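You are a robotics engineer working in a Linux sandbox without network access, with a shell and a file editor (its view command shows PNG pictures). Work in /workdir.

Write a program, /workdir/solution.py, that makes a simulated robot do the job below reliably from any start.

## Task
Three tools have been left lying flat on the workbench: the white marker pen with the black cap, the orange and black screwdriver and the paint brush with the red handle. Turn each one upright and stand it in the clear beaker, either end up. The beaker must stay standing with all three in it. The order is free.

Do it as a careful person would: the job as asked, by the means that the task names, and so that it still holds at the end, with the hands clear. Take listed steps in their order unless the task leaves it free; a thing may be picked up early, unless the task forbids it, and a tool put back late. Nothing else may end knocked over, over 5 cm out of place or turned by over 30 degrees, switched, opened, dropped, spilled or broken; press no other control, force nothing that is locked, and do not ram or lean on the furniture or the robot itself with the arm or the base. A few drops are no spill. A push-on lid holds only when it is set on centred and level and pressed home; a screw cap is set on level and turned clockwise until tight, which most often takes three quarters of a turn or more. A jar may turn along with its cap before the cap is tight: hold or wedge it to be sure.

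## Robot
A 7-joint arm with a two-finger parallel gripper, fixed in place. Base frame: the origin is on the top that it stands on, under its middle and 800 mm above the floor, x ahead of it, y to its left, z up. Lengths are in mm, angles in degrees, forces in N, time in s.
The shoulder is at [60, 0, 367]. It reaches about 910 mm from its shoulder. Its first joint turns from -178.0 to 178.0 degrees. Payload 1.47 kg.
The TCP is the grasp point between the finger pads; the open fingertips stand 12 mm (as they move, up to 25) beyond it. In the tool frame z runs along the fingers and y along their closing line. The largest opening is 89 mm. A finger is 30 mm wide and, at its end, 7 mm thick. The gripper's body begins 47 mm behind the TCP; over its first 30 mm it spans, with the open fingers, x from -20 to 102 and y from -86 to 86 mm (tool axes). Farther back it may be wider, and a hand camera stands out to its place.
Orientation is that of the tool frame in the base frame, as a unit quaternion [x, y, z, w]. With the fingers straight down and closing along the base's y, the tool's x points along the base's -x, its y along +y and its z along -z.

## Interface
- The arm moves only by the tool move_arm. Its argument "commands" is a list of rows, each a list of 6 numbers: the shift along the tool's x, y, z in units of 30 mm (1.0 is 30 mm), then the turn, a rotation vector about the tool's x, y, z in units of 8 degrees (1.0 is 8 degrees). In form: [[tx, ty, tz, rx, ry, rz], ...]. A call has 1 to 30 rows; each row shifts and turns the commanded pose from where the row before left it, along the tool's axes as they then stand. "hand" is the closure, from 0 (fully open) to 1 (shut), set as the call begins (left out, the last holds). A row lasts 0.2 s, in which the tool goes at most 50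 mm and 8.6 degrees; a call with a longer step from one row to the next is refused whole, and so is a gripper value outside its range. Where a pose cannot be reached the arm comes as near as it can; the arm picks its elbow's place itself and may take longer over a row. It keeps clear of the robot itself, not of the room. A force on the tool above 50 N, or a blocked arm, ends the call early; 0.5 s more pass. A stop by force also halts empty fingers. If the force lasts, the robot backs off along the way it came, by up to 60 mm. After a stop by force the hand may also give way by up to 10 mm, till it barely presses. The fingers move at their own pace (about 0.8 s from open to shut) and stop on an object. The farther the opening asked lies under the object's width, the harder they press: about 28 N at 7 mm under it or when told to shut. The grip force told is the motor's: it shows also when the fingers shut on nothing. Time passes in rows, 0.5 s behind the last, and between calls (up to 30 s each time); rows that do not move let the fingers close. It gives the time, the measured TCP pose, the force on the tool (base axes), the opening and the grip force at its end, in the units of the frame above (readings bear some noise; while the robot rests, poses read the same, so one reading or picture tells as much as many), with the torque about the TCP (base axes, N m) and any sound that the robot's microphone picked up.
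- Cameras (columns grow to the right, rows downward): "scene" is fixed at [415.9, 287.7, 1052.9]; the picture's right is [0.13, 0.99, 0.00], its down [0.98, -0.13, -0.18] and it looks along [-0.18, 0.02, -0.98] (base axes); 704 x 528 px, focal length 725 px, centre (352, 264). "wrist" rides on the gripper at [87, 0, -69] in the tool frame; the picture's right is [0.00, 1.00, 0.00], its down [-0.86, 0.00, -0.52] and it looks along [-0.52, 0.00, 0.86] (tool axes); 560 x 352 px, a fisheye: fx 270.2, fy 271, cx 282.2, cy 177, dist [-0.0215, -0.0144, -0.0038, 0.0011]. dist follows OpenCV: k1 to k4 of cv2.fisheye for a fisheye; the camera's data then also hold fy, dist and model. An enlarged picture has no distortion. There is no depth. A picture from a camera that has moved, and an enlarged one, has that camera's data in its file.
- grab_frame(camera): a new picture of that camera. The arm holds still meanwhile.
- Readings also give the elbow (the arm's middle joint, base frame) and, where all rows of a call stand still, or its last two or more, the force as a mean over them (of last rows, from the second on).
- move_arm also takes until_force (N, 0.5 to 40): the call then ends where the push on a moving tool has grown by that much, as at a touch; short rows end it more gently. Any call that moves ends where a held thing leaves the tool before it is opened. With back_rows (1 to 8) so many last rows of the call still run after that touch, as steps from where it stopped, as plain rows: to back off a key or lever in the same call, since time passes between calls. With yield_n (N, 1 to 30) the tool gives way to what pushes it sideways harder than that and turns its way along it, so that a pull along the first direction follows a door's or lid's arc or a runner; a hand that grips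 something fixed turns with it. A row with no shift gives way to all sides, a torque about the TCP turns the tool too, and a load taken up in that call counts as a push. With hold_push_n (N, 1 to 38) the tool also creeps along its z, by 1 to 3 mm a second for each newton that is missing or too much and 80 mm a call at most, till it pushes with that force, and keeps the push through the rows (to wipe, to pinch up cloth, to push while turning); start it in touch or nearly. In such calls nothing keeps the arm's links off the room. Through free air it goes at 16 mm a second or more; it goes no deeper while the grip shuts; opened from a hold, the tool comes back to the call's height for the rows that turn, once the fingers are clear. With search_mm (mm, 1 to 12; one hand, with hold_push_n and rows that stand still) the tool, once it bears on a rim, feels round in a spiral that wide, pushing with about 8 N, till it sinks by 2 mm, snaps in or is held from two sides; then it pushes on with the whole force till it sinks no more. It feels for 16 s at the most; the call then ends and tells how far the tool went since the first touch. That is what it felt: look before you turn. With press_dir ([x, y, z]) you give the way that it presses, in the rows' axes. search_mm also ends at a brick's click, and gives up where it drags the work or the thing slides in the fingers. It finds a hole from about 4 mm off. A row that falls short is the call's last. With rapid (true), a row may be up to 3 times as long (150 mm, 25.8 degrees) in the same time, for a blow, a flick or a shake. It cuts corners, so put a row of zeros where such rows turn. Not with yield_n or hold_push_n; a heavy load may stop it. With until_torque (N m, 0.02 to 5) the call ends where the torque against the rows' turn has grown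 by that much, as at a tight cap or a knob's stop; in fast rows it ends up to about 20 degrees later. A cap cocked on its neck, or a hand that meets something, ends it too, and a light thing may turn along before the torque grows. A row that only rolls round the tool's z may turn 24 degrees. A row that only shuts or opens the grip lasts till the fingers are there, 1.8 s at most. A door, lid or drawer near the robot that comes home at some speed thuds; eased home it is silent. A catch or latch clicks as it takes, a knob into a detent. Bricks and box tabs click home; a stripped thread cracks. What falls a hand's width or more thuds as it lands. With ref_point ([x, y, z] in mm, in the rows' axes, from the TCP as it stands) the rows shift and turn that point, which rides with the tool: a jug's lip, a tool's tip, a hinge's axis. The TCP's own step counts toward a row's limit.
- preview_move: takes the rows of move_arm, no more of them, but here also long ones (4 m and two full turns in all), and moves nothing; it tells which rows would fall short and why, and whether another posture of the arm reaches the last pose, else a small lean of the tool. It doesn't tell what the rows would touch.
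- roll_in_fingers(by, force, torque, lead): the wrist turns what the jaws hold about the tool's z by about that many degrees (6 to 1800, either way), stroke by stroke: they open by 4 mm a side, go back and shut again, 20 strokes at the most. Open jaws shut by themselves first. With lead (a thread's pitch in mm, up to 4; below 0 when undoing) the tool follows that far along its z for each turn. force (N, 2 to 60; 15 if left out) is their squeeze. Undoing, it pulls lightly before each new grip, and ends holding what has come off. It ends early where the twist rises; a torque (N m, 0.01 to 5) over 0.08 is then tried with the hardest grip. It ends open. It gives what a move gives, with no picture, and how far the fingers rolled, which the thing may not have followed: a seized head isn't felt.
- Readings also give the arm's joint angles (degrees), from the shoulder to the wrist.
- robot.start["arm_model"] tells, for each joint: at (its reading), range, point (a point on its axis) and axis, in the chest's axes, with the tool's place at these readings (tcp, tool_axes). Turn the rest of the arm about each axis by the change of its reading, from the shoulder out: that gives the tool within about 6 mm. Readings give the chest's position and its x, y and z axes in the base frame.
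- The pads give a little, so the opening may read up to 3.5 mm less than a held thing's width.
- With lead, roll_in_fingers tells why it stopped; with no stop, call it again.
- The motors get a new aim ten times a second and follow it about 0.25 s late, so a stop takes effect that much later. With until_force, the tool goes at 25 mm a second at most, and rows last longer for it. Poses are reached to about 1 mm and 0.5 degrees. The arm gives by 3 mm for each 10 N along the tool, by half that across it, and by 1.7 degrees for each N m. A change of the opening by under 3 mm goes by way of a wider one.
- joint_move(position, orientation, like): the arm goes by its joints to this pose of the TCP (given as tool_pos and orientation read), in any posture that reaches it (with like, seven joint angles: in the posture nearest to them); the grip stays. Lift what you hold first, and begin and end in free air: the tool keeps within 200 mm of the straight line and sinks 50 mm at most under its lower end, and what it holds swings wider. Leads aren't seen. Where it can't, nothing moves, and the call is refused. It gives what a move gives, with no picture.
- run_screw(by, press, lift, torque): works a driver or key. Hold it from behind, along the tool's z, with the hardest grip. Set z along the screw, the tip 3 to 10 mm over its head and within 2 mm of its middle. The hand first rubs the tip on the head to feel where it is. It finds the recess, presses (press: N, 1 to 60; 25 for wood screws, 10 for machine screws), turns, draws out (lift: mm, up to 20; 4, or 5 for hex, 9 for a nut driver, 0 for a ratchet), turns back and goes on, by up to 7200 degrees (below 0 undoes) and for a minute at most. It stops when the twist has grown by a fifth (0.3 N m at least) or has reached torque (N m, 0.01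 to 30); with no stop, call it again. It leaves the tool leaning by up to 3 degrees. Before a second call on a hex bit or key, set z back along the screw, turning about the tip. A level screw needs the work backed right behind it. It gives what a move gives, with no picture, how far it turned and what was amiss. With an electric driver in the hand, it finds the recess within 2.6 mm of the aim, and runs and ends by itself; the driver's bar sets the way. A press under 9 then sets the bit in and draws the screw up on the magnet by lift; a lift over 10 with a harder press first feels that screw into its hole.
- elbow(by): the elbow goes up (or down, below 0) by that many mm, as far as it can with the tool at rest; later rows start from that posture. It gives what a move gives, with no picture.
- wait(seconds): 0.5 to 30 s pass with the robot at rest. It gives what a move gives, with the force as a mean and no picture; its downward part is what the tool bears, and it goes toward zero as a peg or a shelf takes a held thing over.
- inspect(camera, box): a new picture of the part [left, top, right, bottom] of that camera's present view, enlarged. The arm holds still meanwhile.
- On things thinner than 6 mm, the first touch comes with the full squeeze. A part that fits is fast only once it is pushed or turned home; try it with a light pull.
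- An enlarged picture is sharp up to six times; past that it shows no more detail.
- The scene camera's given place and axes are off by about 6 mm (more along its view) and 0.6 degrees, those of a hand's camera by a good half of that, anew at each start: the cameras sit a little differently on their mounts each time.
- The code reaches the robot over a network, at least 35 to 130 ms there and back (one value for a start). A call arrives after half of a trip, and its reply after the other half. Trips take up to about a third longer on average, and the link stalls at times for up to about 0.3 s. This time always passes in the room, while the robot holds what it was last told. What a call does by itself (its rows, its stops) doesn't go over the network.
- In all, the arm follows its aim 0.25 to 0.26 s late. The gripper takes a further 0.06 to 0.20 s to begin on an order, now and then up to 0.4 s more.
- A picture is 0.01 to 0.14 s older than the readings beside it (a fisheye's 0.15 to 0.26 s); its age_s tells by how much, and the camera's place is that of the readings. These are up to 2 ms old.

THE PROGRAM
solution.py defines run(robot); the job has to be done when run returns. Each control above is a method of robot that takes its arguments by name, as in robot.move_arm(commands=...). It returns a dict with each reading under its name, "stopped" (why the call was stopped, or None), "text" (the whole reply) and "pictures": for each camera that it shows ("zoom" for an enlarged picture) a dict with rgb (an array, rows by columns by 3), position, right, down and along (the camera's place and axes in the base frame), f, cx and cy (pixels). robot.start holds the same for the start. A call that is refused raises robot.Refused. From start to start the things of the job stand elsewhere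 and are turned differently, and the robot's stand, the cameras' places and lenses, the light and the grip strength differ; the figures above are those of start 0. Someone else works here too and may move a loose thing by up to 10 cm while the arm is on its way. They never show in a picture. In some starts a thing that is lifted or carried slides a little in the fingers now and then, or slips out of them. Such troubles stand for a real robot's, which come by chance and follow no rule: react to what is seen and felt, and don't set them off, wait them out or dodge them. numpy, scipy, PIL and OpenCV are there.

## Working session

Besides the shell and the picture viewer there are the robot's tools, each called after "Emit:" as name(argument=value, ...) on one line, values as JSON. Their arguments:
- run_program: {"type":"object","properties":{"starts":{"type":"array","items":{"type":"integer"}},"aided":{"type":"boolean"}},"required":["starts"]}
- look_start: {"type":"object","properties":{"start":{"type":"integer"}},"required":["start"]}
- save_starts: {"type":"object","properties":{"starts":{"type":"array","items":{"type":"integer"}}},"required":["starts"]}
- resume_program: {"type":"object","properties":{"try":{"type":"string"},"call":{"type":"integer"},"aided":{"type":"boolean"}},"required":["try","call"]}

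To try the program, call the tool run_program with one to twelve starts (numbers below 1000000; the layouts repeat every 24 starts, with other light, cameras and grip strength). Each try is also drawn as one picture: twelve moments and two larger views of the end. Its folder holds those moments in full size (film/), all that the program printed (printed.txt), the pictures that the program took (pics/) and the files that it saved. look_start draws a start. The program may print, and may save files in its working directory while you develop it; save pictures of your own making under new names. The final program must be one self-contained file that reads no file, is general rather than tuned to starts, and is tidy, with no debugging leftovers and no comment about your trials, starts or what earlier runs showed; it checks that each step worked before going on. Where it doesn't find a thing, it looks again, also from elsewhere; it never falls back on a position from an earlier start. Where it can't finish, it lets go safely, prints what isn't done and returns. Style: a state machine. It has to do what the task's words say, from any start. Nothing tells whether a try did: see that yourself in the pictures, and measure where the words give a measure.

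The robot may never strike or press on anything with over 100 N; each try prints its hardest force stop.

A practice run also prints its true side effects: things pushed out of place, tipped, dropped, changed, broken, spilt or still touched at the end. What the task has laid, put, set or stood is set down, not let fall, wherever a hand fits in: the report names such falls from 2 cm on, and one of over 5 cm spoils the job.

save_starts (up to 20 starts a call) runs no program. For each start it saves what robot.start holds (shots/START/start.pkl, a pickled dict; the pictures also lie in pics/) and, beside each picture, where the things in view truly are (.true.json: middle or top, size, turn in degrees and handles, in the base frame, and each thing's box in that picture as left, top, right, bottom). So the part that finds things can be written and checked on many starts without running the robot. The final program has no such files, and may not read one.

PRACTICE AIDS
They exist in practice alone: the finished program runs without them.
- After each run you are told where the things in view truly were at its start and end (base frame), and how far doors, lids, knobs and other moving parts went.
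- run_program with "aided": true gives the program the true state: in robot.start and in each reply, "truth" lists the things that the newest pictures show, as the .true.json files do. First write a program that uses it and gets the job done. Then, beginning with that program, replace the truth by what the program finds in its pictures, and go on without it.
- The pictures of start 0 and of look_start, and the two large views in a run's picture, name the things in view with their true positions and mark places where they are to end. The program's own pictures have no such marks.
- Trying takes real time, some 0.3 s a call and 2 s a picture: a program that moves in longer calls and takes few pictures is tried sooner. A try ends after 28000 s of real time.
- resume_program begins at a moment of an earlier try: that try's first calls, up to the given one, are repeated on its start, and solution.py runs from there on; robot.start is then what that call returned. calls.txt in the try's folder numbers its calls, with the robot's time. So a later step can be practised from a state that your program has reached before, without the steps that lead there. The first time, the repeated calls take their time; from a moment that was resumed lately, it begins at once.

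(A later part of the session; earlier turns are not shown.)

View /workdir/dev/t.png

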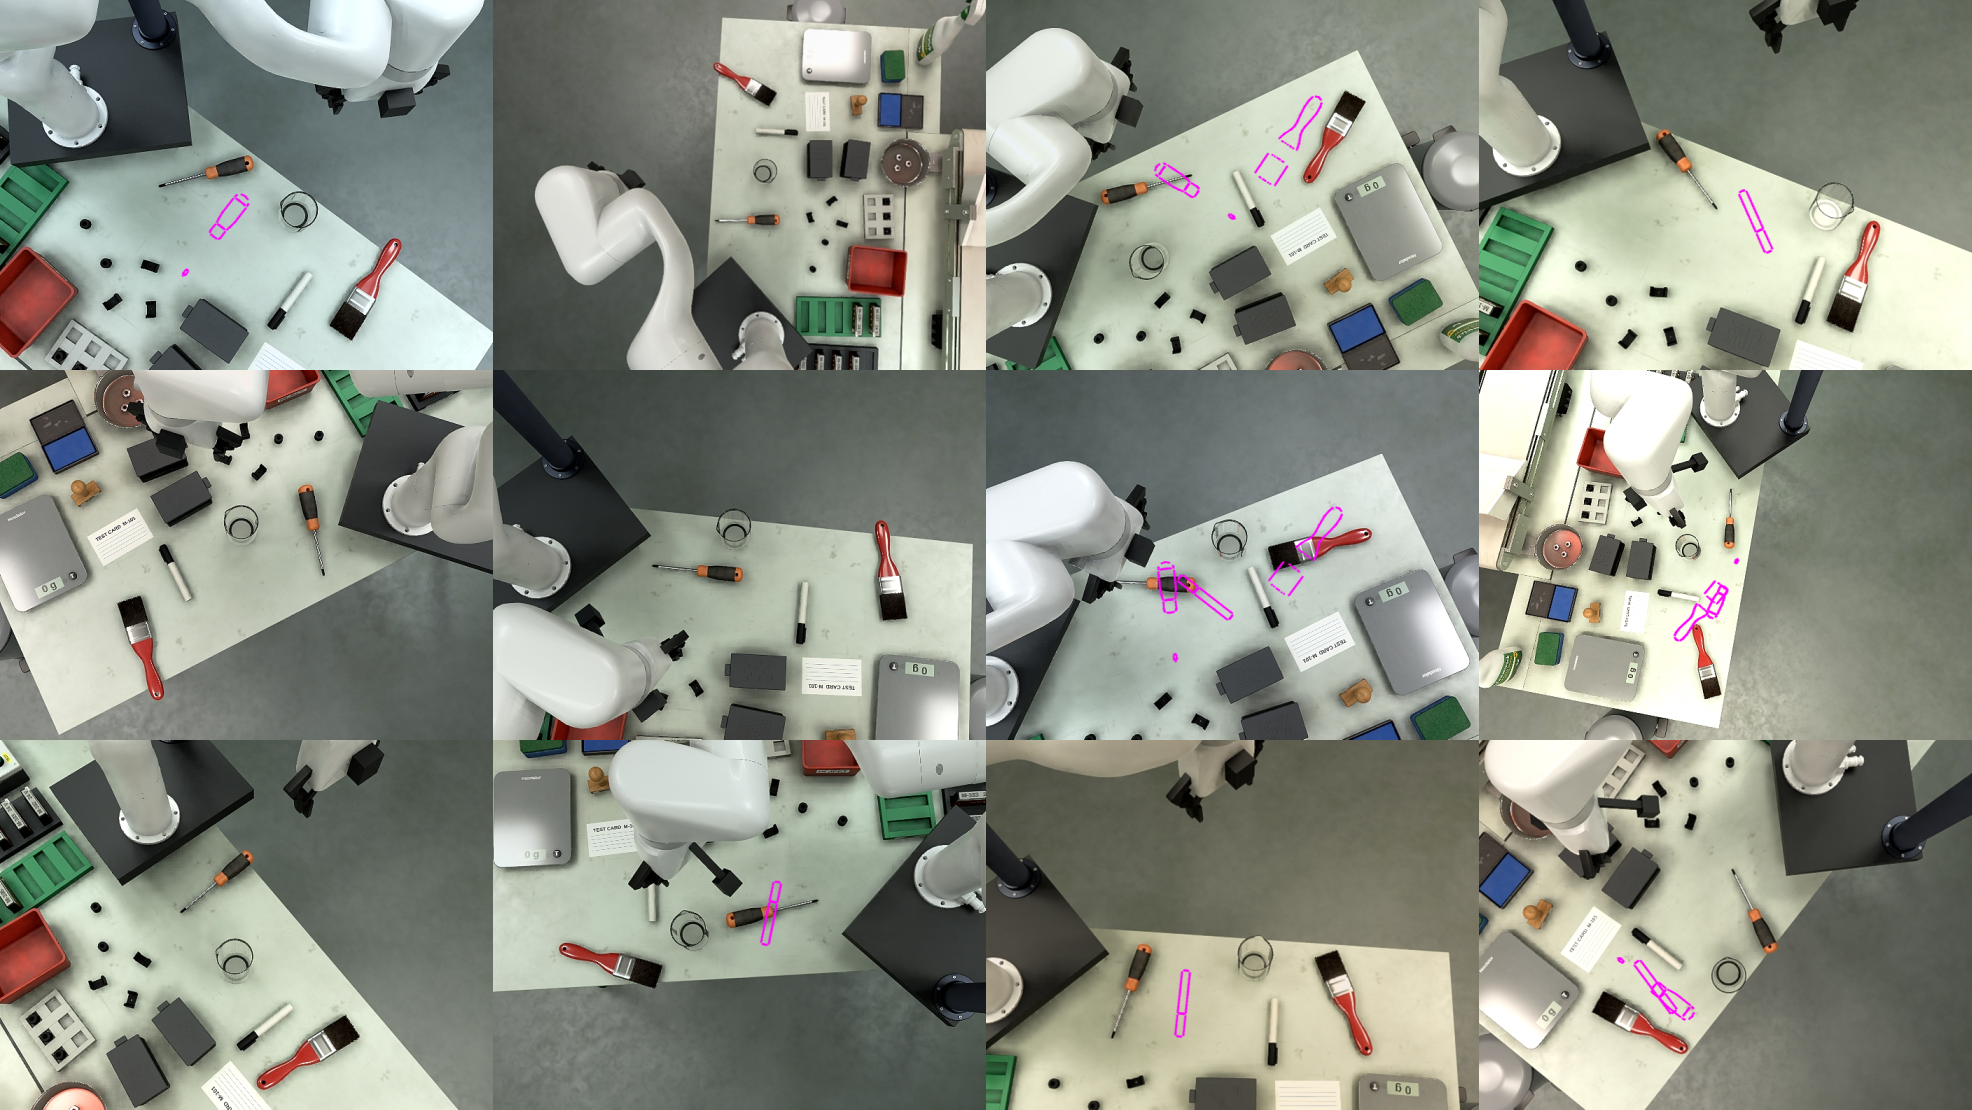

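```bash
cd /workdir; ls; ls src dev runs; wc -l src/*; cat src/00_head.py src/10_vision.py
```

```text
dev
pics
runs
shots
solution.py
src
start0
dev:
a1.py
a2.py
a3.py
a4.py
a5.py
base.py
common.py
e1.py
e2.py
kin.py
m1.png
m2.png
m3.png
mont.py
plan.py
t.png
t2.png
t_find.py
t_map.py
t_plan.py
tile.py
truth.py

runs:
002_start4
003_start0
004_start0

src:
00_head.py
10_vision.py
20_bench.py
30_arm.py
40_plans.py
   96 src/00_head.py
  242 src/10_vision.py
   59 src/20_bench.py
  230 src/30_arm.py
  107 src/40_plans.py
  734 total
"""Stand the screwdriver, the marker pen and the paint brush in the clear beaker.

Lengths are in mm and angles in degrees. A pose is a position and a 3x3 matrix of axes.
A tool's own frame has its origin at the foot (the end that goes down into the beaker),
x along the tool and y across its width, which is the line the fingers close on.
"""
from collections import namedtuple

import cv2
import numpy as np
from scipy import ndimage
from scipy.optimize import least_squares
from scipy.spatial.transform import Rotation, Slerp

UP = np.array([0.0, 0.0, 1.0])
RED, ORANGE, DARK, LIGHT = range(4)

Pose = namedtuple("Pose", "p R")

# parts: (colour, rings); a ring is (distance from the foot, half width, half thickness).
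# rest: height of the axis when lying.  grip: where it is held to be stood up.
# balance: where it is held to be laid down elsewhere.
Tool = namedtuple("Tool", "name length rest grip balance parts")

SCREWDRIVER = Tool("screwdriver", 204.0, 15.3, 137.0, (58.0,), (
    (ORANGE, ((0, 4, 4), (1.5, 8, 8), (4, 11.7, 11.5), (9, 15.2, 14.7), (16, 16.3, 15.5))),
    (DARK, ((16, 16.3, 15.5), (55, 16.3, 15.5), (68, 14.5, 14), (80, 12.3, 12.3))),
    (ORANGE, ((80, 12.3, 12.3), (98, 12.7, 12.7), (102, 11.3, 11.3), (104.5, 8, 8))),
    (None, ((104.5, 2.9, 2.9), (190, 2.9, 2.9))),
    (DARK, ((190, 2.9, 2.9), (199, 2.9, 2.9), (204, 1, 1)))))
MARKER = Tool("marker pen", 135.0, 8.3, 122.0, (72.0, 95.0), (
    (DARK, ((0, 5.5, 5.5), (1, 7, 7), (3, 8.2, 8.2), (44.5, 8.2, 8.2))),
    (LIGHT, ((44.5, 8.2, 8.2), (133.5, 8.2, 8.2), (135, 7, 7)))))
BRUSH = Tool("paint brush", 220.0, 8.5, 146.0, (146.0, 78.0, 33.0), (
    (RED, ((0, 3, 2), (2, 7.5, 4.5), (7, 12, 7), (16, 14.3, 8), (33, 15.2, 8.5), (55, 12.7, 8),
           (72, 10, 7), (82, 9.7, 7), (92, 11.7, 7), (110, 19.5, 7.5), (127, 23.7, 8))),
    (None, ((127, 25.3, 8.5), (164, 25.3, 8.5))),
    (DARK, ((164, 25.3, 7.5), (219, 25.7, 7)))))

RIM_RADIUS = 34.1    # middle of the dark bead round the beaker's mouth
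RIM_HEIGHT = 94.0


# ---------------------------------------------------------------- geometry

def unit(v):
    v = np.asarray(v, float)
    return v / np.linalg.norm(v, axis=-1, keepdims=True)


def heading(angle):
    """The level unit vector(s) at this angle from the base's x."""
    a = np.radians(angle)
    return np.stack([np.cos(a), np.sin(a), np.zeros_like(a)], -1)


def bearing(v):
    return np.degrees(np.arctan2(v[..., 1], v[..., 0]))


def rotation(vector):
    return Rotation.from_rotvec(vector, degrees=True).as_matrix()


def angle_between(R0, R1):
    return np.degrees(Rotation.from_matrix(R0.T @ R1).magnitude())


def compose(a, b):
    return Pose(a.p + a.R @ b.p, a.R @ b.R)


def inverse(a):
    return Pose(-a.R.T @ a.p, a.R.T)


def shifted(pose, by):
    return Pose(pose.p + by, pose.R)


def along(pose, distance):
    """The point on a tool's axis at this distance from its foot."""
    return pose.p + np.multiply.outer(distance, pose.R[:, 0])


def lying(tool, middle, angle):
    axis = heading(angle)
    foot = np.array([middle[0], middle[1], tool.rest]) - axis * tool.length / 2
    return Pose(foot, np.column_stack([axis, np.cross(UP, axis), UP]))


def half_width(tool, distance):
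    rings = np.vstack([rings for _, rings in tool.parts])
    return np.interp(distance, rings[:, 0], rings[:, 1])


# ---------------------------------------------------------------- pictures

class View:
    """A picture, its camera, and a map of how strongly each colour shows in it."""

    def __init__(self, picture, correction=None):
        self.picture = picture
        axes = np.column_stack([picture["right"], picture["down"], picture["along"]])
        self.nominal = Pose(np.array(picture["position"], float), axes)
        self.camera = self.nominal if correction is None else compose(self.nominal, correction)
        self.rgb = picture["rgb"].astype(np.float32)
        red, green, blue = cv2.GaussianBlur(self.rgb, (0, 0), 0.7).transpose(2, 0, 1)
        grey = (red + green + blue) / 3
        level = grey / max(np.percentile(grey, 85), 60)
        hue = (green - blue) / np.maximum(red - blue, 10)
        warmth = np.clip(((red - np.minimum(green, blue)) / (red + 25) - 0.14) / 0.3, 0, 1)
        orange = np.clip((hue - 0.22) / 0.1, 0, 1)
        self.maps = np.dstack([
            warmth * (1 - orange),
            warmth * orange * np.clip((0.72 - hue) / 0.1, 0, 1),
            np.clip((0.6 - np.maximum(red, green) / np.maximum(grey, 1) * level) / 0.35, 0, 1),
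            np.log(level + 0.1)]).astype(np.float32)

    def project(self, points, camera=None):
        camera, lens = camera or self.camera, self.picture
        x, y, z = np.moveaxis((points - camera.p) @ camera.R, -1, 0)
        if lens.get("model") == "fisheye":
            radius = np.hypot(x, y) + 1e-9
            off = np.minimum(np.arctan2(radius, z), 1.4)
            scale = off * (1 + sum(k * off ** (2 * i + 2) for i, k in enumerate(lens["dist"]))) / radius
        else:
            scale = 1 / np.maximum(z, 1e-3)
        return np.stack([lens["cx"] + lens["f"] * scale * x,
                         lens["cy"] + lens.get("fy", lens["f"]) * scale * y], -1) - 0.5

    def shows(self, pixels):
        height, width = self.rgb.shape[:2]
        return ((pixels >= 0) & (pixels <= [width - 1, height - 1])).all(-1)

    def sample(self, pixels, image=None):
        pixels = np.clip(pixels, -10, 5000).astype(np.float32)
        return cv2.remap(self.maps if image is None else image, pixels[..., 0], pixels[..., 1],
                         cv2.INTER_LINEAR, borderMode=cv2.BORDER_REPLICATE)

    def aim(self):
        """The point of the bench plane in the middle of the picture."""
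        lens = self.picture
        height, width = self.rgb.shape[:2]
        ray = self.camera.R @ [width / 2 - lens["cx"], height / 2 - lens["cy"], lens["f"]]
        return self.camera.p - ray * self.camera.p[2] / min(ray[2], -1e-3)


def level_grid(middle, reach, step, height):
    offsets = np.arange(-reach, reach + step / 2, step)
    x, y = np.meshgrid(middle[0] + offsets, middle[1] + offsets, indexing="ij")
    return np.dstack([x, y, np.full_like(x, height)])


def peaks(score, spacing, count):
    """Indices of the highest local maxima."""
    tops = np.argwhere((score == ndimage.maximum_filter(score, spacing)) & (score > 0.02))
    return [tuple(i) for i in tops[np.argsort(-score[tuple(tops.T)])][:count]]


def outline(tool, pose, eye):
    """Points, outward directions and colours of a tool's visible edges, in its own frame."""
    eye = pose.R.T @ (eye - pose.p)
    side = unit(np.cross([1.0, 0, 0], eye))
    angles = np.radians(np.arange(0, 360, 7.5))
    edges = []
    for colour, rings in tool.parts:
        if colour is None:
            continue
        rings = np.array(rings, float)
        first, last = rings[0, 0], rings[-1, 0]
        s = np.union1d(rings[:, 0], np.linspace(first, last, int((last - first) / 3) + 1))
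        a, b = np.interp(s, rings[:, 0], rings[:, 1]), np.interp(s, rings[:, 0], rings[:, 2])
        skin = np.dstack(np.broadcast_arrays(s[:, None], np.outer(a, np.cos(angles)), np.outer(b, np.sin(angles))))
        rays = unit(skin - eye)
        across, slope = rays @ side, np.gradient(a, s)
        for i in np.flatnonzero((s > first + 2) & (s < last - 2) & (np.abs(slope) < 0.7)):
            for sign in (-1, 1):
                edges.append((skin[i, np.argmax(sign * across[i])], sign * side - [slope[i], 0, 0], colour))
        for ring, sign in ((0, -1), (-1, 1)):
            neighbour = half_width(tool, s[ring] + sign * 0.5)
            covered = 0 < s[ring] < tool.length - 2 and neighbour > 0.7 * a[ring]
            if covered:
                usable = np.zeros(across.shape, bool)
                usable[ring] = skin[ring, :, 1:] @ eye[1:] > 0
            else:
                usable = np.repeat((np.abs(s - s[ring]) < 10)[:, None], len(angles), 1)
            span = np.abs(across[usable]).max()
            for share in np.linspace(-0.6, 0.6, 3 if a[ring] < 3 else 7):
                near = usable & (np.abs(across - share * span) < 0.1 * span)
                if near.any():
                    edges.append((skin[near][np.argmax(sign * rays[near][:, 0])], [sign, 0, 0], colour))
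    points, normals, colours = zip(*edges)
    return np.array(points), unit(normals), np.array(colours)


def search_edges(view, points, normals, colours, reach):
    """Looks along each normal for the edge of that colour (or, with no colours, for a dark line).

    Gives the pixels found, the normals in the picture (mm per pixel) and each edge's strength (0 to 1).
    """
    pixels = view.project(points)
    per_mm = view.project(points + 0.1 * normals) * 10 - pixels * 10
    size = np.linalg.norm(per_mm, axis=1) + 1e-6
    step = max(0.2, 0.5 / np.median(size))
    span = int(round(max(1.2, 1.5 / np.median(size)) / step))
    count = int(reach / step) + 1
    offsets = np.arange(-count - 3 * span, count + 3 * span + 1) * step
    lines = view.sample(pixels[:, None] + offsets[:, None] * per_mm[:, None])
    profile = lines[np.arange(len(points)), :, LIGHT if colours is None else colours]
    profile = ndimage.gaussian_filter1d(profile, span / 2, axis=1)
    at = np.arange(3 * span, len(offsets) - 3 * span)
    if colours is None:
        response = (np.minimum(profile[:, at - 2 * span], profile[:, at + 2 * span]) - profile[:, at]) / 0.3
    else:
        response = (profile[:, at - span] - profile[:, at + span]) / np.where(colours == LIGHT, 0.07, 0.6)[:, None]
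    best = np.argmax(response * (1 - 0.4 * (offsets[at] / (count * step)) ** 2), 1)
    strength = np.clip(response[np.arange(len(points)), best], 0, 1) * view.shows(pixels)
    return pixels + offsets[at][best][:, None] * per_mm, per_mm / size[:, None] ** 2, strength


def misfit(view, points, found, camera=None):
    """How far (mm) these points lie from the edges found for them."""
    pixels, normals, _ = found
    return ((view.project(points, camera) - pixels) * normals).sum(1)


def soften(errors, scale):
    """Residuals that make least squares give little weight to outliers."""
    return np.sign(errors) * np.sqrt(np.log1p((errors / scale) ** 2))


def fit_tool(views, tool, pose, spread, pivot=0.0, reaches=(8, 4, 2), upto=np.inf):
    """Moves the tool's model onto its edges in the pictures. Gives the pose and how well it fits (0 to 1).

    spread: the uncertainty of the first pose as shifts along and turns about the tool's axes (0: fixed),
    turning about the point `pivot` on its axis. Only edges nearer to the foot than `upto` count.
    """
    spread = np.array(spread, float)
    free = spread > 0
    centre = np.array([pivot, 0, 0])

    def moved(change):
        full = np.zeros(6)
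        full[free] = change
        R = rotation(full[3:])
        return compose(pose, Pose(full[:3] + centre - R @ centre, R))

    def errors(change):
        now = moved(change)
        return np.concatenate([misfit(view, now.p + points @ now.R.T, found) for view, points, _, found in edges])

    change = np.zeros(free.sum())
    for reach in reaches:
        now, edges = moved(change), []
        for view in views:
            points, normals, colours = outline(tool, now, view.camera.p)
            keep = (points[:, 0] < upto) & view.shows(view.project(now.p + points @ now.R.T))
            if keep.sum() >= 10:
                points, normals, colours = points[keep], normals[keep], colours[keep]
                edges.append((view, points, colours,
                              search_edges(view, now.p + points @ now.R.T, normals @ now.R.T, colours, reach)))
        if not edges:
            return pose, 0.0
        strength = np.concatenate([found[2] for *_, found in edges])
        change = least_squares(lambda c: np.r_[strength * soften(errors(c), reach / 3), c / spread[free]],
                               change, max_nfev=12).x
    colours = np.concatenate([colours for _, _, colours, _ in edges])
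    good = strength * (np.abs(errors(change)) < 1.8)
    return moved(change), float(np.mean([good[colours == c].mean() ** 0.5 for c in set(colours)]) ** 2)


def find_lying(view, tool, middle, reach):
    """Likely poses of a tool lying within reach of a point, best first, each with its quality."""
    step = 2.5
    grid = level_grid(middle, reach + tool.length / 2, step, tool.rest)
    pixels = view.project(grid)
    maps = view.sample(pixels) * view.shows(pixels)[..., None]
    cells = level_grid((0, 0), step * np.ceil(tool.length / 2 / step + 4), step, 0)
    colours = {colour for colour, _ in tool.parts} - {None, LIGHT}
    best, turned = np.zeros(grid.shape[:2], np.float32), np.zeros(grid.shape[:2])
    for angle in range(0, 360, 6):
        s, off = cells @ heading(angle) + tool.length / 2, np.abs(cells @ heading(angle + 90))
        body = off < half_width(tool, s)
        scores = []
        for colour in colours:
            inside = body & np.any([(s > r[0][0]) & (s < r[-1][0]) for c, r in tool.parts if c == colour], 0)
            around = ndimage.binary_dilation(inside, iterations=3) & ~inside
            scores.append(cv2.filter2D(maps[..., colour], -1, inside / inside.sum() - around / around.sum()))
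        score = np.min(scores, 0)
        turned[score > best], best = angle, np.maximum(best, score)
    found = []
    for index in peaks(best, 9, 12 if len(colours) == 1 else 4):
        if best[index] < 0.2:
            break
        start = lying(tool, grid[index], turned[index])
        guesses = [start]
        if len(colours) == 1:
            cap = along(start, 22.0)
            guesses = [lying(tool, cap + heading(turned[index] + by) * (tool.length / 2 - 22), turned[index] + by)
                       for by in (-6, 0, 6, 174, 180, 186)]
        found.append(max((fit_tool([view], tool, guess, (20, 20, 0, 0, 0, 20), tool.length / 2, (6, 3))
                          for guess in guesses), key=lambda fit: fit[1]))
    return sorted(found, key=lambda fit: -fit[1])


RIM_NORMALS = heading(np.arange(0, 360, 4.0))


def rim_points(centre):
    return np.array([centre[0], centre[1], RIM_HEIGHT]) + RIM_RADIUS * RIM_NORMALS


def fit_rim(view, centre, reaches=(6, 3, 2)):
    """Moves the beaker's rim onto the dark ring in the picture. Gives its centre and quality."""
    centre = np.array(centre[:2], float)
    for reach in reaches:
        found = search_edges(view, rim_points(centre), RIM_NORMALS, None, reach)
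        centre = least_squares(lambda c: found[2] * soften(misfit(view, rim_points(c), found), reach / 3),
                               centre, max_nfev=12).x
    good = found[2] * (np.abs(misfit(view, rim_points(centre), found)) < 1.6)
    return np.r_[centre, 0.0], float(good.mean())


def find_beaker(view, middle, reach):
    """Likely centres of the beaker within reach of a point, best first, each with its quality."""
    step = 1.25
    grid = level_grid(middle, reach + 40, step, RIM_HEIGHT)
    pixels = view.project(grid)
    light = view.sample(pixels, cv2.GaussianBlur(view.maps[..., LIGHT], (0, 0), 0.6))
    lines = cv2.morphologyEx(light, cv2.MORPH_BLACKHAT, cv2.getStructuringElement(cv2.MORPH_ELLIPSE, (7, 7)))
    lines = np.clip(lines / 0.3, 0, 1) * view.shows(pixels).astype(np.float32)
    off = np.abs(np.linalg.norm(level_grid((0, 0), 45, step, 0), axis=2) - RIM_RADIUS)
    on, beside = off < 1.3, (off > 3) & (off < 7)
    score = cv2.filter2D(lines, -1, on / on.sum() - beside / beside.sum())
    return sorted((fit_rim(view, grid[index], (3, 2)) for index in peaks(score, 15, 5)), key=lambda fit: -fit[1])
```

```bash
cd /workdir; cat src/20_bench.py src/30_arm.py
```

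```text
class BenchMap:
    """Where the bench is bare and where other things stand on it, as seen in one picture.

    `known` are the outlines of the job's own things as (points, radii); they count as bare bench.
    """
    STEP = 3.0
    CLUTTER_HEIGHT = 62.0

    def __init__(self, view, known):
        self.grid = level_grid((100, 0), 900, self.STEP, 0.0)
        self.origin = self.grid[0, 0, :2]
        pixels = view.project(self.grid)
        seen = view.shows(pixels)
        colour = np.log(view.sample(pixels, cv2.GaussianBlur(view.rgb, (0, 0), 1.0)) + 15)
        slope = np.hypot(ndimage.sobel(colour, 0), ndimage.sobel(colour, 1)).max(2) / 32
        smooth = ndimage.binary_opening((slope < 0.025) & seen)

        covered = np.zeros(view.rgb.shape[:2], np.uint8)
        for points, radii in known:
            depth = (points - view.camera.p) @ view.camera.R[:, 2]
            for pixel, size in zip(view.project(points), (radii + 12) * view.picture["f"] / depth):
                cv2.circle(covered, tuple(np.rint(pixel).astype(int).tolist()), int(size), 1, -1)
        covered = (view.sample(pixels, covered) > 0) & seen
        border = ndimage.binary_dilation(covered, iterations=4) & smooth & ~covered

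        regions, count = ndimage.label(smooth & ~covered)
        labels = np.arange(count + 1)
        light = colour.mean(2)
        level = np.percentile(light[border], 60) if border.any() else np.inf
        beside = np.bincount(regions[border & (light > level - 0.3)], minlength=count + 1)
        bright = ndimage.mean(light, regions, labels) > level - 0.35
        bench = ((beside > 15) & bright & (labels > 0))[regions]
        floor = ((np.bincount(regions.ravel()) * self.STEP ** 2 > 60000) & ~bright & (labels > 0))[regions]
        floor = ndimage.binary_closing(floor, iterations=8) & ~bench
        nearest = ndimage.distance_transform_edt(~(bench | floor), return_distances=False, return_indices=True)
        bare = bench | covered & bench[tuple(nearest)]
        self.bare = bare | ndimage.binary_fill_holes(bare) & (light > level - 0.35) & ~ndimage.binary_opening(
            ~bare, iterations=4)
        strange = (colour.min(2) < level - 0.7) & seen & ~(self.bare | floor | covered)
        self.clutter = ndimage.binary_opening(strange, iterations=2)
        self.room = ndimage.distance_transform_edt(self.bare) * self.STEP
        self.to_clutter = ndimage.distance_transform_edt(~self.clutter) * self.STEP

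    def look_up(self, field, points):
        cells = np.clip(np.rint((points[..., :2] - self.origin) / self.STEP).astype(int), 0, len(field) - 1)
        return field[cells[..., 0], cells[..., 1]]


def tool_balls(tool, pose):
    """A row of spheres that covers a tool: centres and radii."""
    s = np.linspace(8, tool.length - 6, int(tool.length / 16))
    return along(pose, s), half_width(tool, s) + 1


def beaker_balls(centre):
    heights = np.linspace(0, RIM_HEIGHT, 6)
    return centre + np.outer(heights, UP), np.full(len(heights), RIM_RADIUS + 4)


# ---------------------------------------------------------------- the arm

CAMERA = np.array([87.0, 0.0, -69.0])    # the wrist camera's place in the hand's frame
CAMERA_LEAN = 31.0                       # the hand's lean at which that camera looks straight down
FULL_OPENING = 89.0


def finger_reach(opening):
    """How far the fingertips stand beyond the TCP."""
    return float(np.interp(opening, (0, 22, 44, 67, 89), (25.4, 25.3, 23.7, 19.5, 12.0)))


def hand_axes(direction, lean):
    """Fingers down, closing across `direction`, the wrist leaning that way and the camera on the other side."""
    sin, cos = np.sin(np.radians(lean)), np.cos(np.radians(lean))
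    x, z = sin * UP - cos * direction, -cos * UP - sin * direction
    return np.column_stack([x, np.cross(z, x), z])


def hand_balls(opening):
    """Spheres (x, y, z, radius) that cover the hand, its camera and the last link."""
    half = opening / 2
    middle = [(*CAMERA, 24), (70, 0, -95, 12), (50, 0, -120, 12), (0, 0, -65, 24), (0, 0, -125, 42),
              (0, 0, -165, 45), (0, 0, -205, 48), (0, 0, -247, 52), (0, 0, -275, 48)]
    side = np.array([(0, 35, -65, 24), (0, 25, -95, 32), (0, half / 2 + 42, -45, 20), (0, half + 14, -25, 17),
                     (0, half + 5, -3, 12), (8, half + 3, 16, 6), (-8, half + 3, 16, 6)])
    return np.vstack([middle, side, side * [1, -1, 1, 1]])


class Kinematics:
    """Forward and inverse kinematics for many postures at once, with the elbow kept up."""
    LOW = np.array([-165, -90, -175, 10, -130, 10, -170])
    HIGH = np.array([165, 100, 175, 170, 130, 165, 170])

    def __init__(self, start):
        model, chest = start["arm_model"], np.array(start["chest position"], float)
        self.at = np.array(model["at"], float)
        self.axes = unit(model["axis"])
        self.points = np.array(model["point"], float) + chest
        self.tcp = Pose(np.array(model["tcp"], float) + chest, np.array(model["tool_axes"], float).T)
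        self.shoulder = self.points[0] * [1, 1, 0]

    def forward(self, q):
        """The hand's poses, and a point on each joint's axis and that axis."""
        R, shift = np.tile(np.eye(3), (len(q), 1, 1)), np.zeros((len(q), 3))
        points, axes = [], []
        for point, axis, change in zip(self.points, self.axes, (q - self.at).T):
            points.append(R @ point + shift)
            axes.append(R @ axis)
            R = R @ rotation(np.outer(change, axis))
            shift = points[-1] - R @ point
        return Pose(R @ self.tcp.p + shift, R @ self.tcp.R), np.stack(points, 1), np.stack(axes, 1)

    def solve(self, poses):
        """Postures for these poses, and how many degrees each stays inside the easy range (below 0: not)."""
        p, R = np.array([pose.p for pose in poses]), np.array([pose.R for pose in poses])
        q = np.tile([0.0, 10, 0, 100, 0, 80, 0], (len(p), 1))
        q[:, 0] = bearing(p - 250 * R[:, :, 2] - self.shoulder)
        twist = self.forward(q)[0].R.transpose(0, 2, 1) @ R
        q[:, 6] = np.degrees(np.arctan2(twist[:, 1, 0] - twist[:, 0, 1], twist[:, 0, 0] + twist[:, 1, 1]))
        free = [0, 1, 3, 4, 5, 6]
        for _ in range(22):
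            hand, points, axes = self.forward(q)
            error = np.hstack([(p - hand.p) / 300, Rotation.from_matrix(R @ hand.R.transpose(0, 2, 1)).as_rotvec()])
            J = np.concatenate([np.cross(axes, hand.p[:, None] - points) / 300, axes], 2)[:, free]
            step = np.linalg.solve(J @ J.transpose(0, 2, 1) + 1e-3 * np.eye(6), J @ error[..., None])[..., 0]
            q[:, free] += np.degrees(step / np.maximum(1, np.abs(step).max(1, keepdims=True) / 0.4))
        q = (q + 180) % 360 - 180
        margin = np.minimum(q - self.LOW, self.HIGH - q).min(1)
        return q, np.where(np.linalg.norm(error, axis=1) < 0.002, margin, -180)


class Surroundings:
    """What the arm must keep clear of: its own stand, the bench, the clutter on it and the job's things."""
    PLATE_MIDDLE, PLATE_HALF = np.array([0, 45, 0]), np.array([140, 175, 100])
    POSTS = ((60, 0, 72, 430), (-95, 175, 35, 1500))    # x, y, radius, top: the arm's foot and the camera's pole

    def __init__(self, kinematics, bench=None, beaker=None, things=()):
        self.kinematics, self.bench, self.things = kinematics, bench, list(things)
        self.posts = self.POSTS + (() if beaker is None else ((*beaker[:2], RIM_RADIUS + 4, RIM_HEIGHT + 2),))

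    def balls(self, q, opening, load=None):
        """Centres and radii of spheres that cover the hand, the forearm and the load, for each posture."""
        hand, points, axes = self.kinematics.forward(q)
        riding = hand_balls(opening) if load is None else np.vstack([hand_balls(opening), np.column_stack(load)])
        wrist, forearm, pin = points[:, 5], axes[:, 4], axes[:, 5]
        arm = np.stack([wrist, wrist + 65 * pin, wrist - 65 * pin, wrist - 100 * forearm, wrist - 200 * forearm], 1)
        centres = hand.p[:, None] + riding[:, :3] @ hand.R.transpose(0, 2, 1)
        return np.concatenate([centres, arm], 1), np.r_[riding[:, 3], 55, 50, 50, 60, 60]

    def clearance(self, q, opening, load=None, on_bench=False):
        """The least gap for each posture. With on_bench, the fingers and the load may touch the bench."""
        centres, radii = self.balls(q, opening, load)
        x, y, z = np.moveaxis(centres, 2, 0)
        gaps = [np.linalg.norm(np.maximum(np.abs(centres - self.PLATE_MIDDLE) - self.PLATE_HALF, 0), axis=2)]
        gaps += [np.hypot(np.maximum(np.hypot(x - px, y - py) - radius, 0), np.maximum(z - top, 0))
                 for px, py, radius, top in self.posts]
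        gaps += [(np.linalg.norm(centres[:, :, None] - points, axis=3) - sizes).min(2) for points, sizes in self.things]
        if self.bench is not None:
            gaps.append(np.hypot(self.bench.look_up(self.bench.to_clutter, centres),
                                 np.maximum(z - self.bench.CLUTTER_HEIGHT, 0)))
        if not on_bench:
            gaps.append(z)
        return (np.min(gaps, 0) - radii).min(1)

    def rate(self, plans, opening, load=None, on_bench=False):
        """For lists of poses that are run through in turn: the least joint margin and the least gap of each."""
        q, margin = self.kinematics.solve([pose for plan in plans for pose in plan])
        gap = self.clearance(q, opening, load, on_bench)
        jump = np.abs(np.diff(q.reshape(len(plans), -1, 7), axis=1)).max((1, 2), initial=0)
        return np.where(jump < 90, margin.reshape(len(plans), -1).min(1), -180), gap.reshape(len(plans), -1).min(1)

    def route(self, start, goal, opening, load=None):
        """Postures on a clear way between two postures, raised at the shoulder as far as needed; or None."""
        raised = np.array([0.0, -1, 0, 0, 0, 0, 0])
        ends = self.clearance(np.array([start, goal]), opening, load)
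        middle = (start + goal) / 2
        vias = [[]] + [[middle + by * raised] for by in (6, 12, 20, 30)]
        vias += [[start + a * raised, goal + b * raised]
                 for a, b in ((12, 0), (0, 12), (12, 12), (25, 0), (0, 25), (25, 25), (40, 40))]
        for wanted in (25, 10):
            for via in vias:
                corners = [start, *via, goal]
                path = np.vstack([np.linspace(a, b, int(np.abs(b - a).max() / 2) + 2)
                                  for a, b in zip(corners, corners[1:])])
                off = [np.abs(path - end).max(1) for end in (start, goal)]
                needed = np.min([end - 3 + 0.7 * away for end, away in zip(ends, off)], 0)
                if (self.clearance(path, opening, load) >= np.minimum(needed, wanted)).all():
                    return path
        return None


class Blocked(Exception):
    """The arm did not get where it was sent."""


class Dropped(Exception):
    """The tool has left the fingers."""


class Arm:
    """The robot's calls, in terms of poses in the base frame."""

    def __init__(self, robot):
        self.robot, self.reading = robot, robot.start
        self.kinematics = Kinematics(robot.start)
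        self.least_width = None    # while a tool is held: the opening under which it is gone

    @property
    def pose(self):
        return Pose(np.array(self.reading["tool_pos"], float),
                    Rotation.from_quat(self.reading["orientation"]).as_matrix())

    @property
    def posture(self):
        return np.array(self.reading["joint angles"], float)

    @property
    def opening(self):
        return self.reading["gripper_width"]

    def _take(self, reading):
        self.reading = reading
        gone = "left" in (reading["stopped"] or "")
        if self.least_width is not None and (gone or self.opening < self.least_width):
            self.least_width = None
            raise Dropped(reading["stopped"] or "the fingers have closed on nothing")
        return reading["stopped"]

    def _rows(self, poses, step, turn):
        """Rows through these poses, in steps of about equal size."""
        poses = [self.pose, *poses]
        p, R = np.array([pose.p for pose in poses]), Rotation.from_matrix([pose.R for pose in poses])
        effort = np.maximum(np.linalg.norm(np.diff(p, axis=0), axis=1) / step,
                            np.degrees((R[:-1].inv() * R[1:]).magnitude()) / turn)
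        clock = np.r_[0, np.cumsum(effort + 1e-6)]
        ticks = np.linspace(0, clock[-1], int(clock[-1]) + 2)
        p, R = np.column_stack([np.interp(ticks, clock, c) for c in p.T]), Slerp(clock, R)(ticks)
        return np.hstack([R[:-1].inv().apply(np.diff(p, axis=0)) / 30,
                          (R[:-1].inv() * R[1:]).as_rotvec(degrees=True) / 8]).tolist()

    def follow(self, poses, step=35.0, turn=7.0, opening=None, touch=None):
        """Runs through the poses. With `touch` (N) it may end early at a touch, and tells whether it did."""
        options = {} if opening is None else {"hand": float(np.clip(1 - opening / FULL_OPENING, 0, 1))}
        if touch is not None:
            options["until_force"] = touch
        rows = self._rows(poses, step, turn)
        for first in range(0, len(rows), 30):
            stopped = self._take(self.robot.move_arm(commands=rows[first:first + 30], **options))
            if stopped and touch is not None:
                return True
            if stopped:
                raise Blocked(stopped)
        if np.linalg.norm(self.pose.p - poses[-1].p) > 12 or angle_between(self.pose.R, poses[-1].R) > 4:
            raise Blocked("the arm fell short")
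        return False

    def settle(self, pose):
        """Takes out what error a move has left."""
        for _ in range(3):
            if np.linalg.norm(self.pose.p - pose.p) < 0.6 and angle_between(self.pose.R, pose.R) < 0.3:
                return
            self.follow([pose], 10, 3)

    def travel(self, goal, surroundings, opening=None, load=None, step=45.0, turn=8.0):
        """Goes to a pose in free air by a clear way."""
        (here, there), (_, margin) = self.kinematics.solve([self.pose, goal])
        if margin < -4:
            raise Blocked("out of reach")
        path = surroundings.route(self.posture, there, max(self.opening, opening or 0), load)
        if path is None:
            raise Blocked("no clear way")
        hands = self.kinematics.forward(path)[0]
        self.follow([Pose(p, R) for p, R in zip(hands.p[1:-1], hands.R[1:-1])] + [goal], step, turn, opening)
        if np.abs(self.posture - there).max() > 25 and load is None:
            self.swing(goal, there)

    def swing(self, goal, posture):
        """Goes by the joints, which also puts the elbow where it is wanted."""
        stopped = self._take(self.robot.joint_move(
            position=goal.p.tolist(), orientation=Rotation.from_matrix(goal.R).as_quat().tolist(),
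            like=posture.tolist()))
        if stopped:
            raise Blocked(stopped)

    def set_fingers(self, opening):
        self.least_width = None
        self.follow([self.pose], opening=opening)
```

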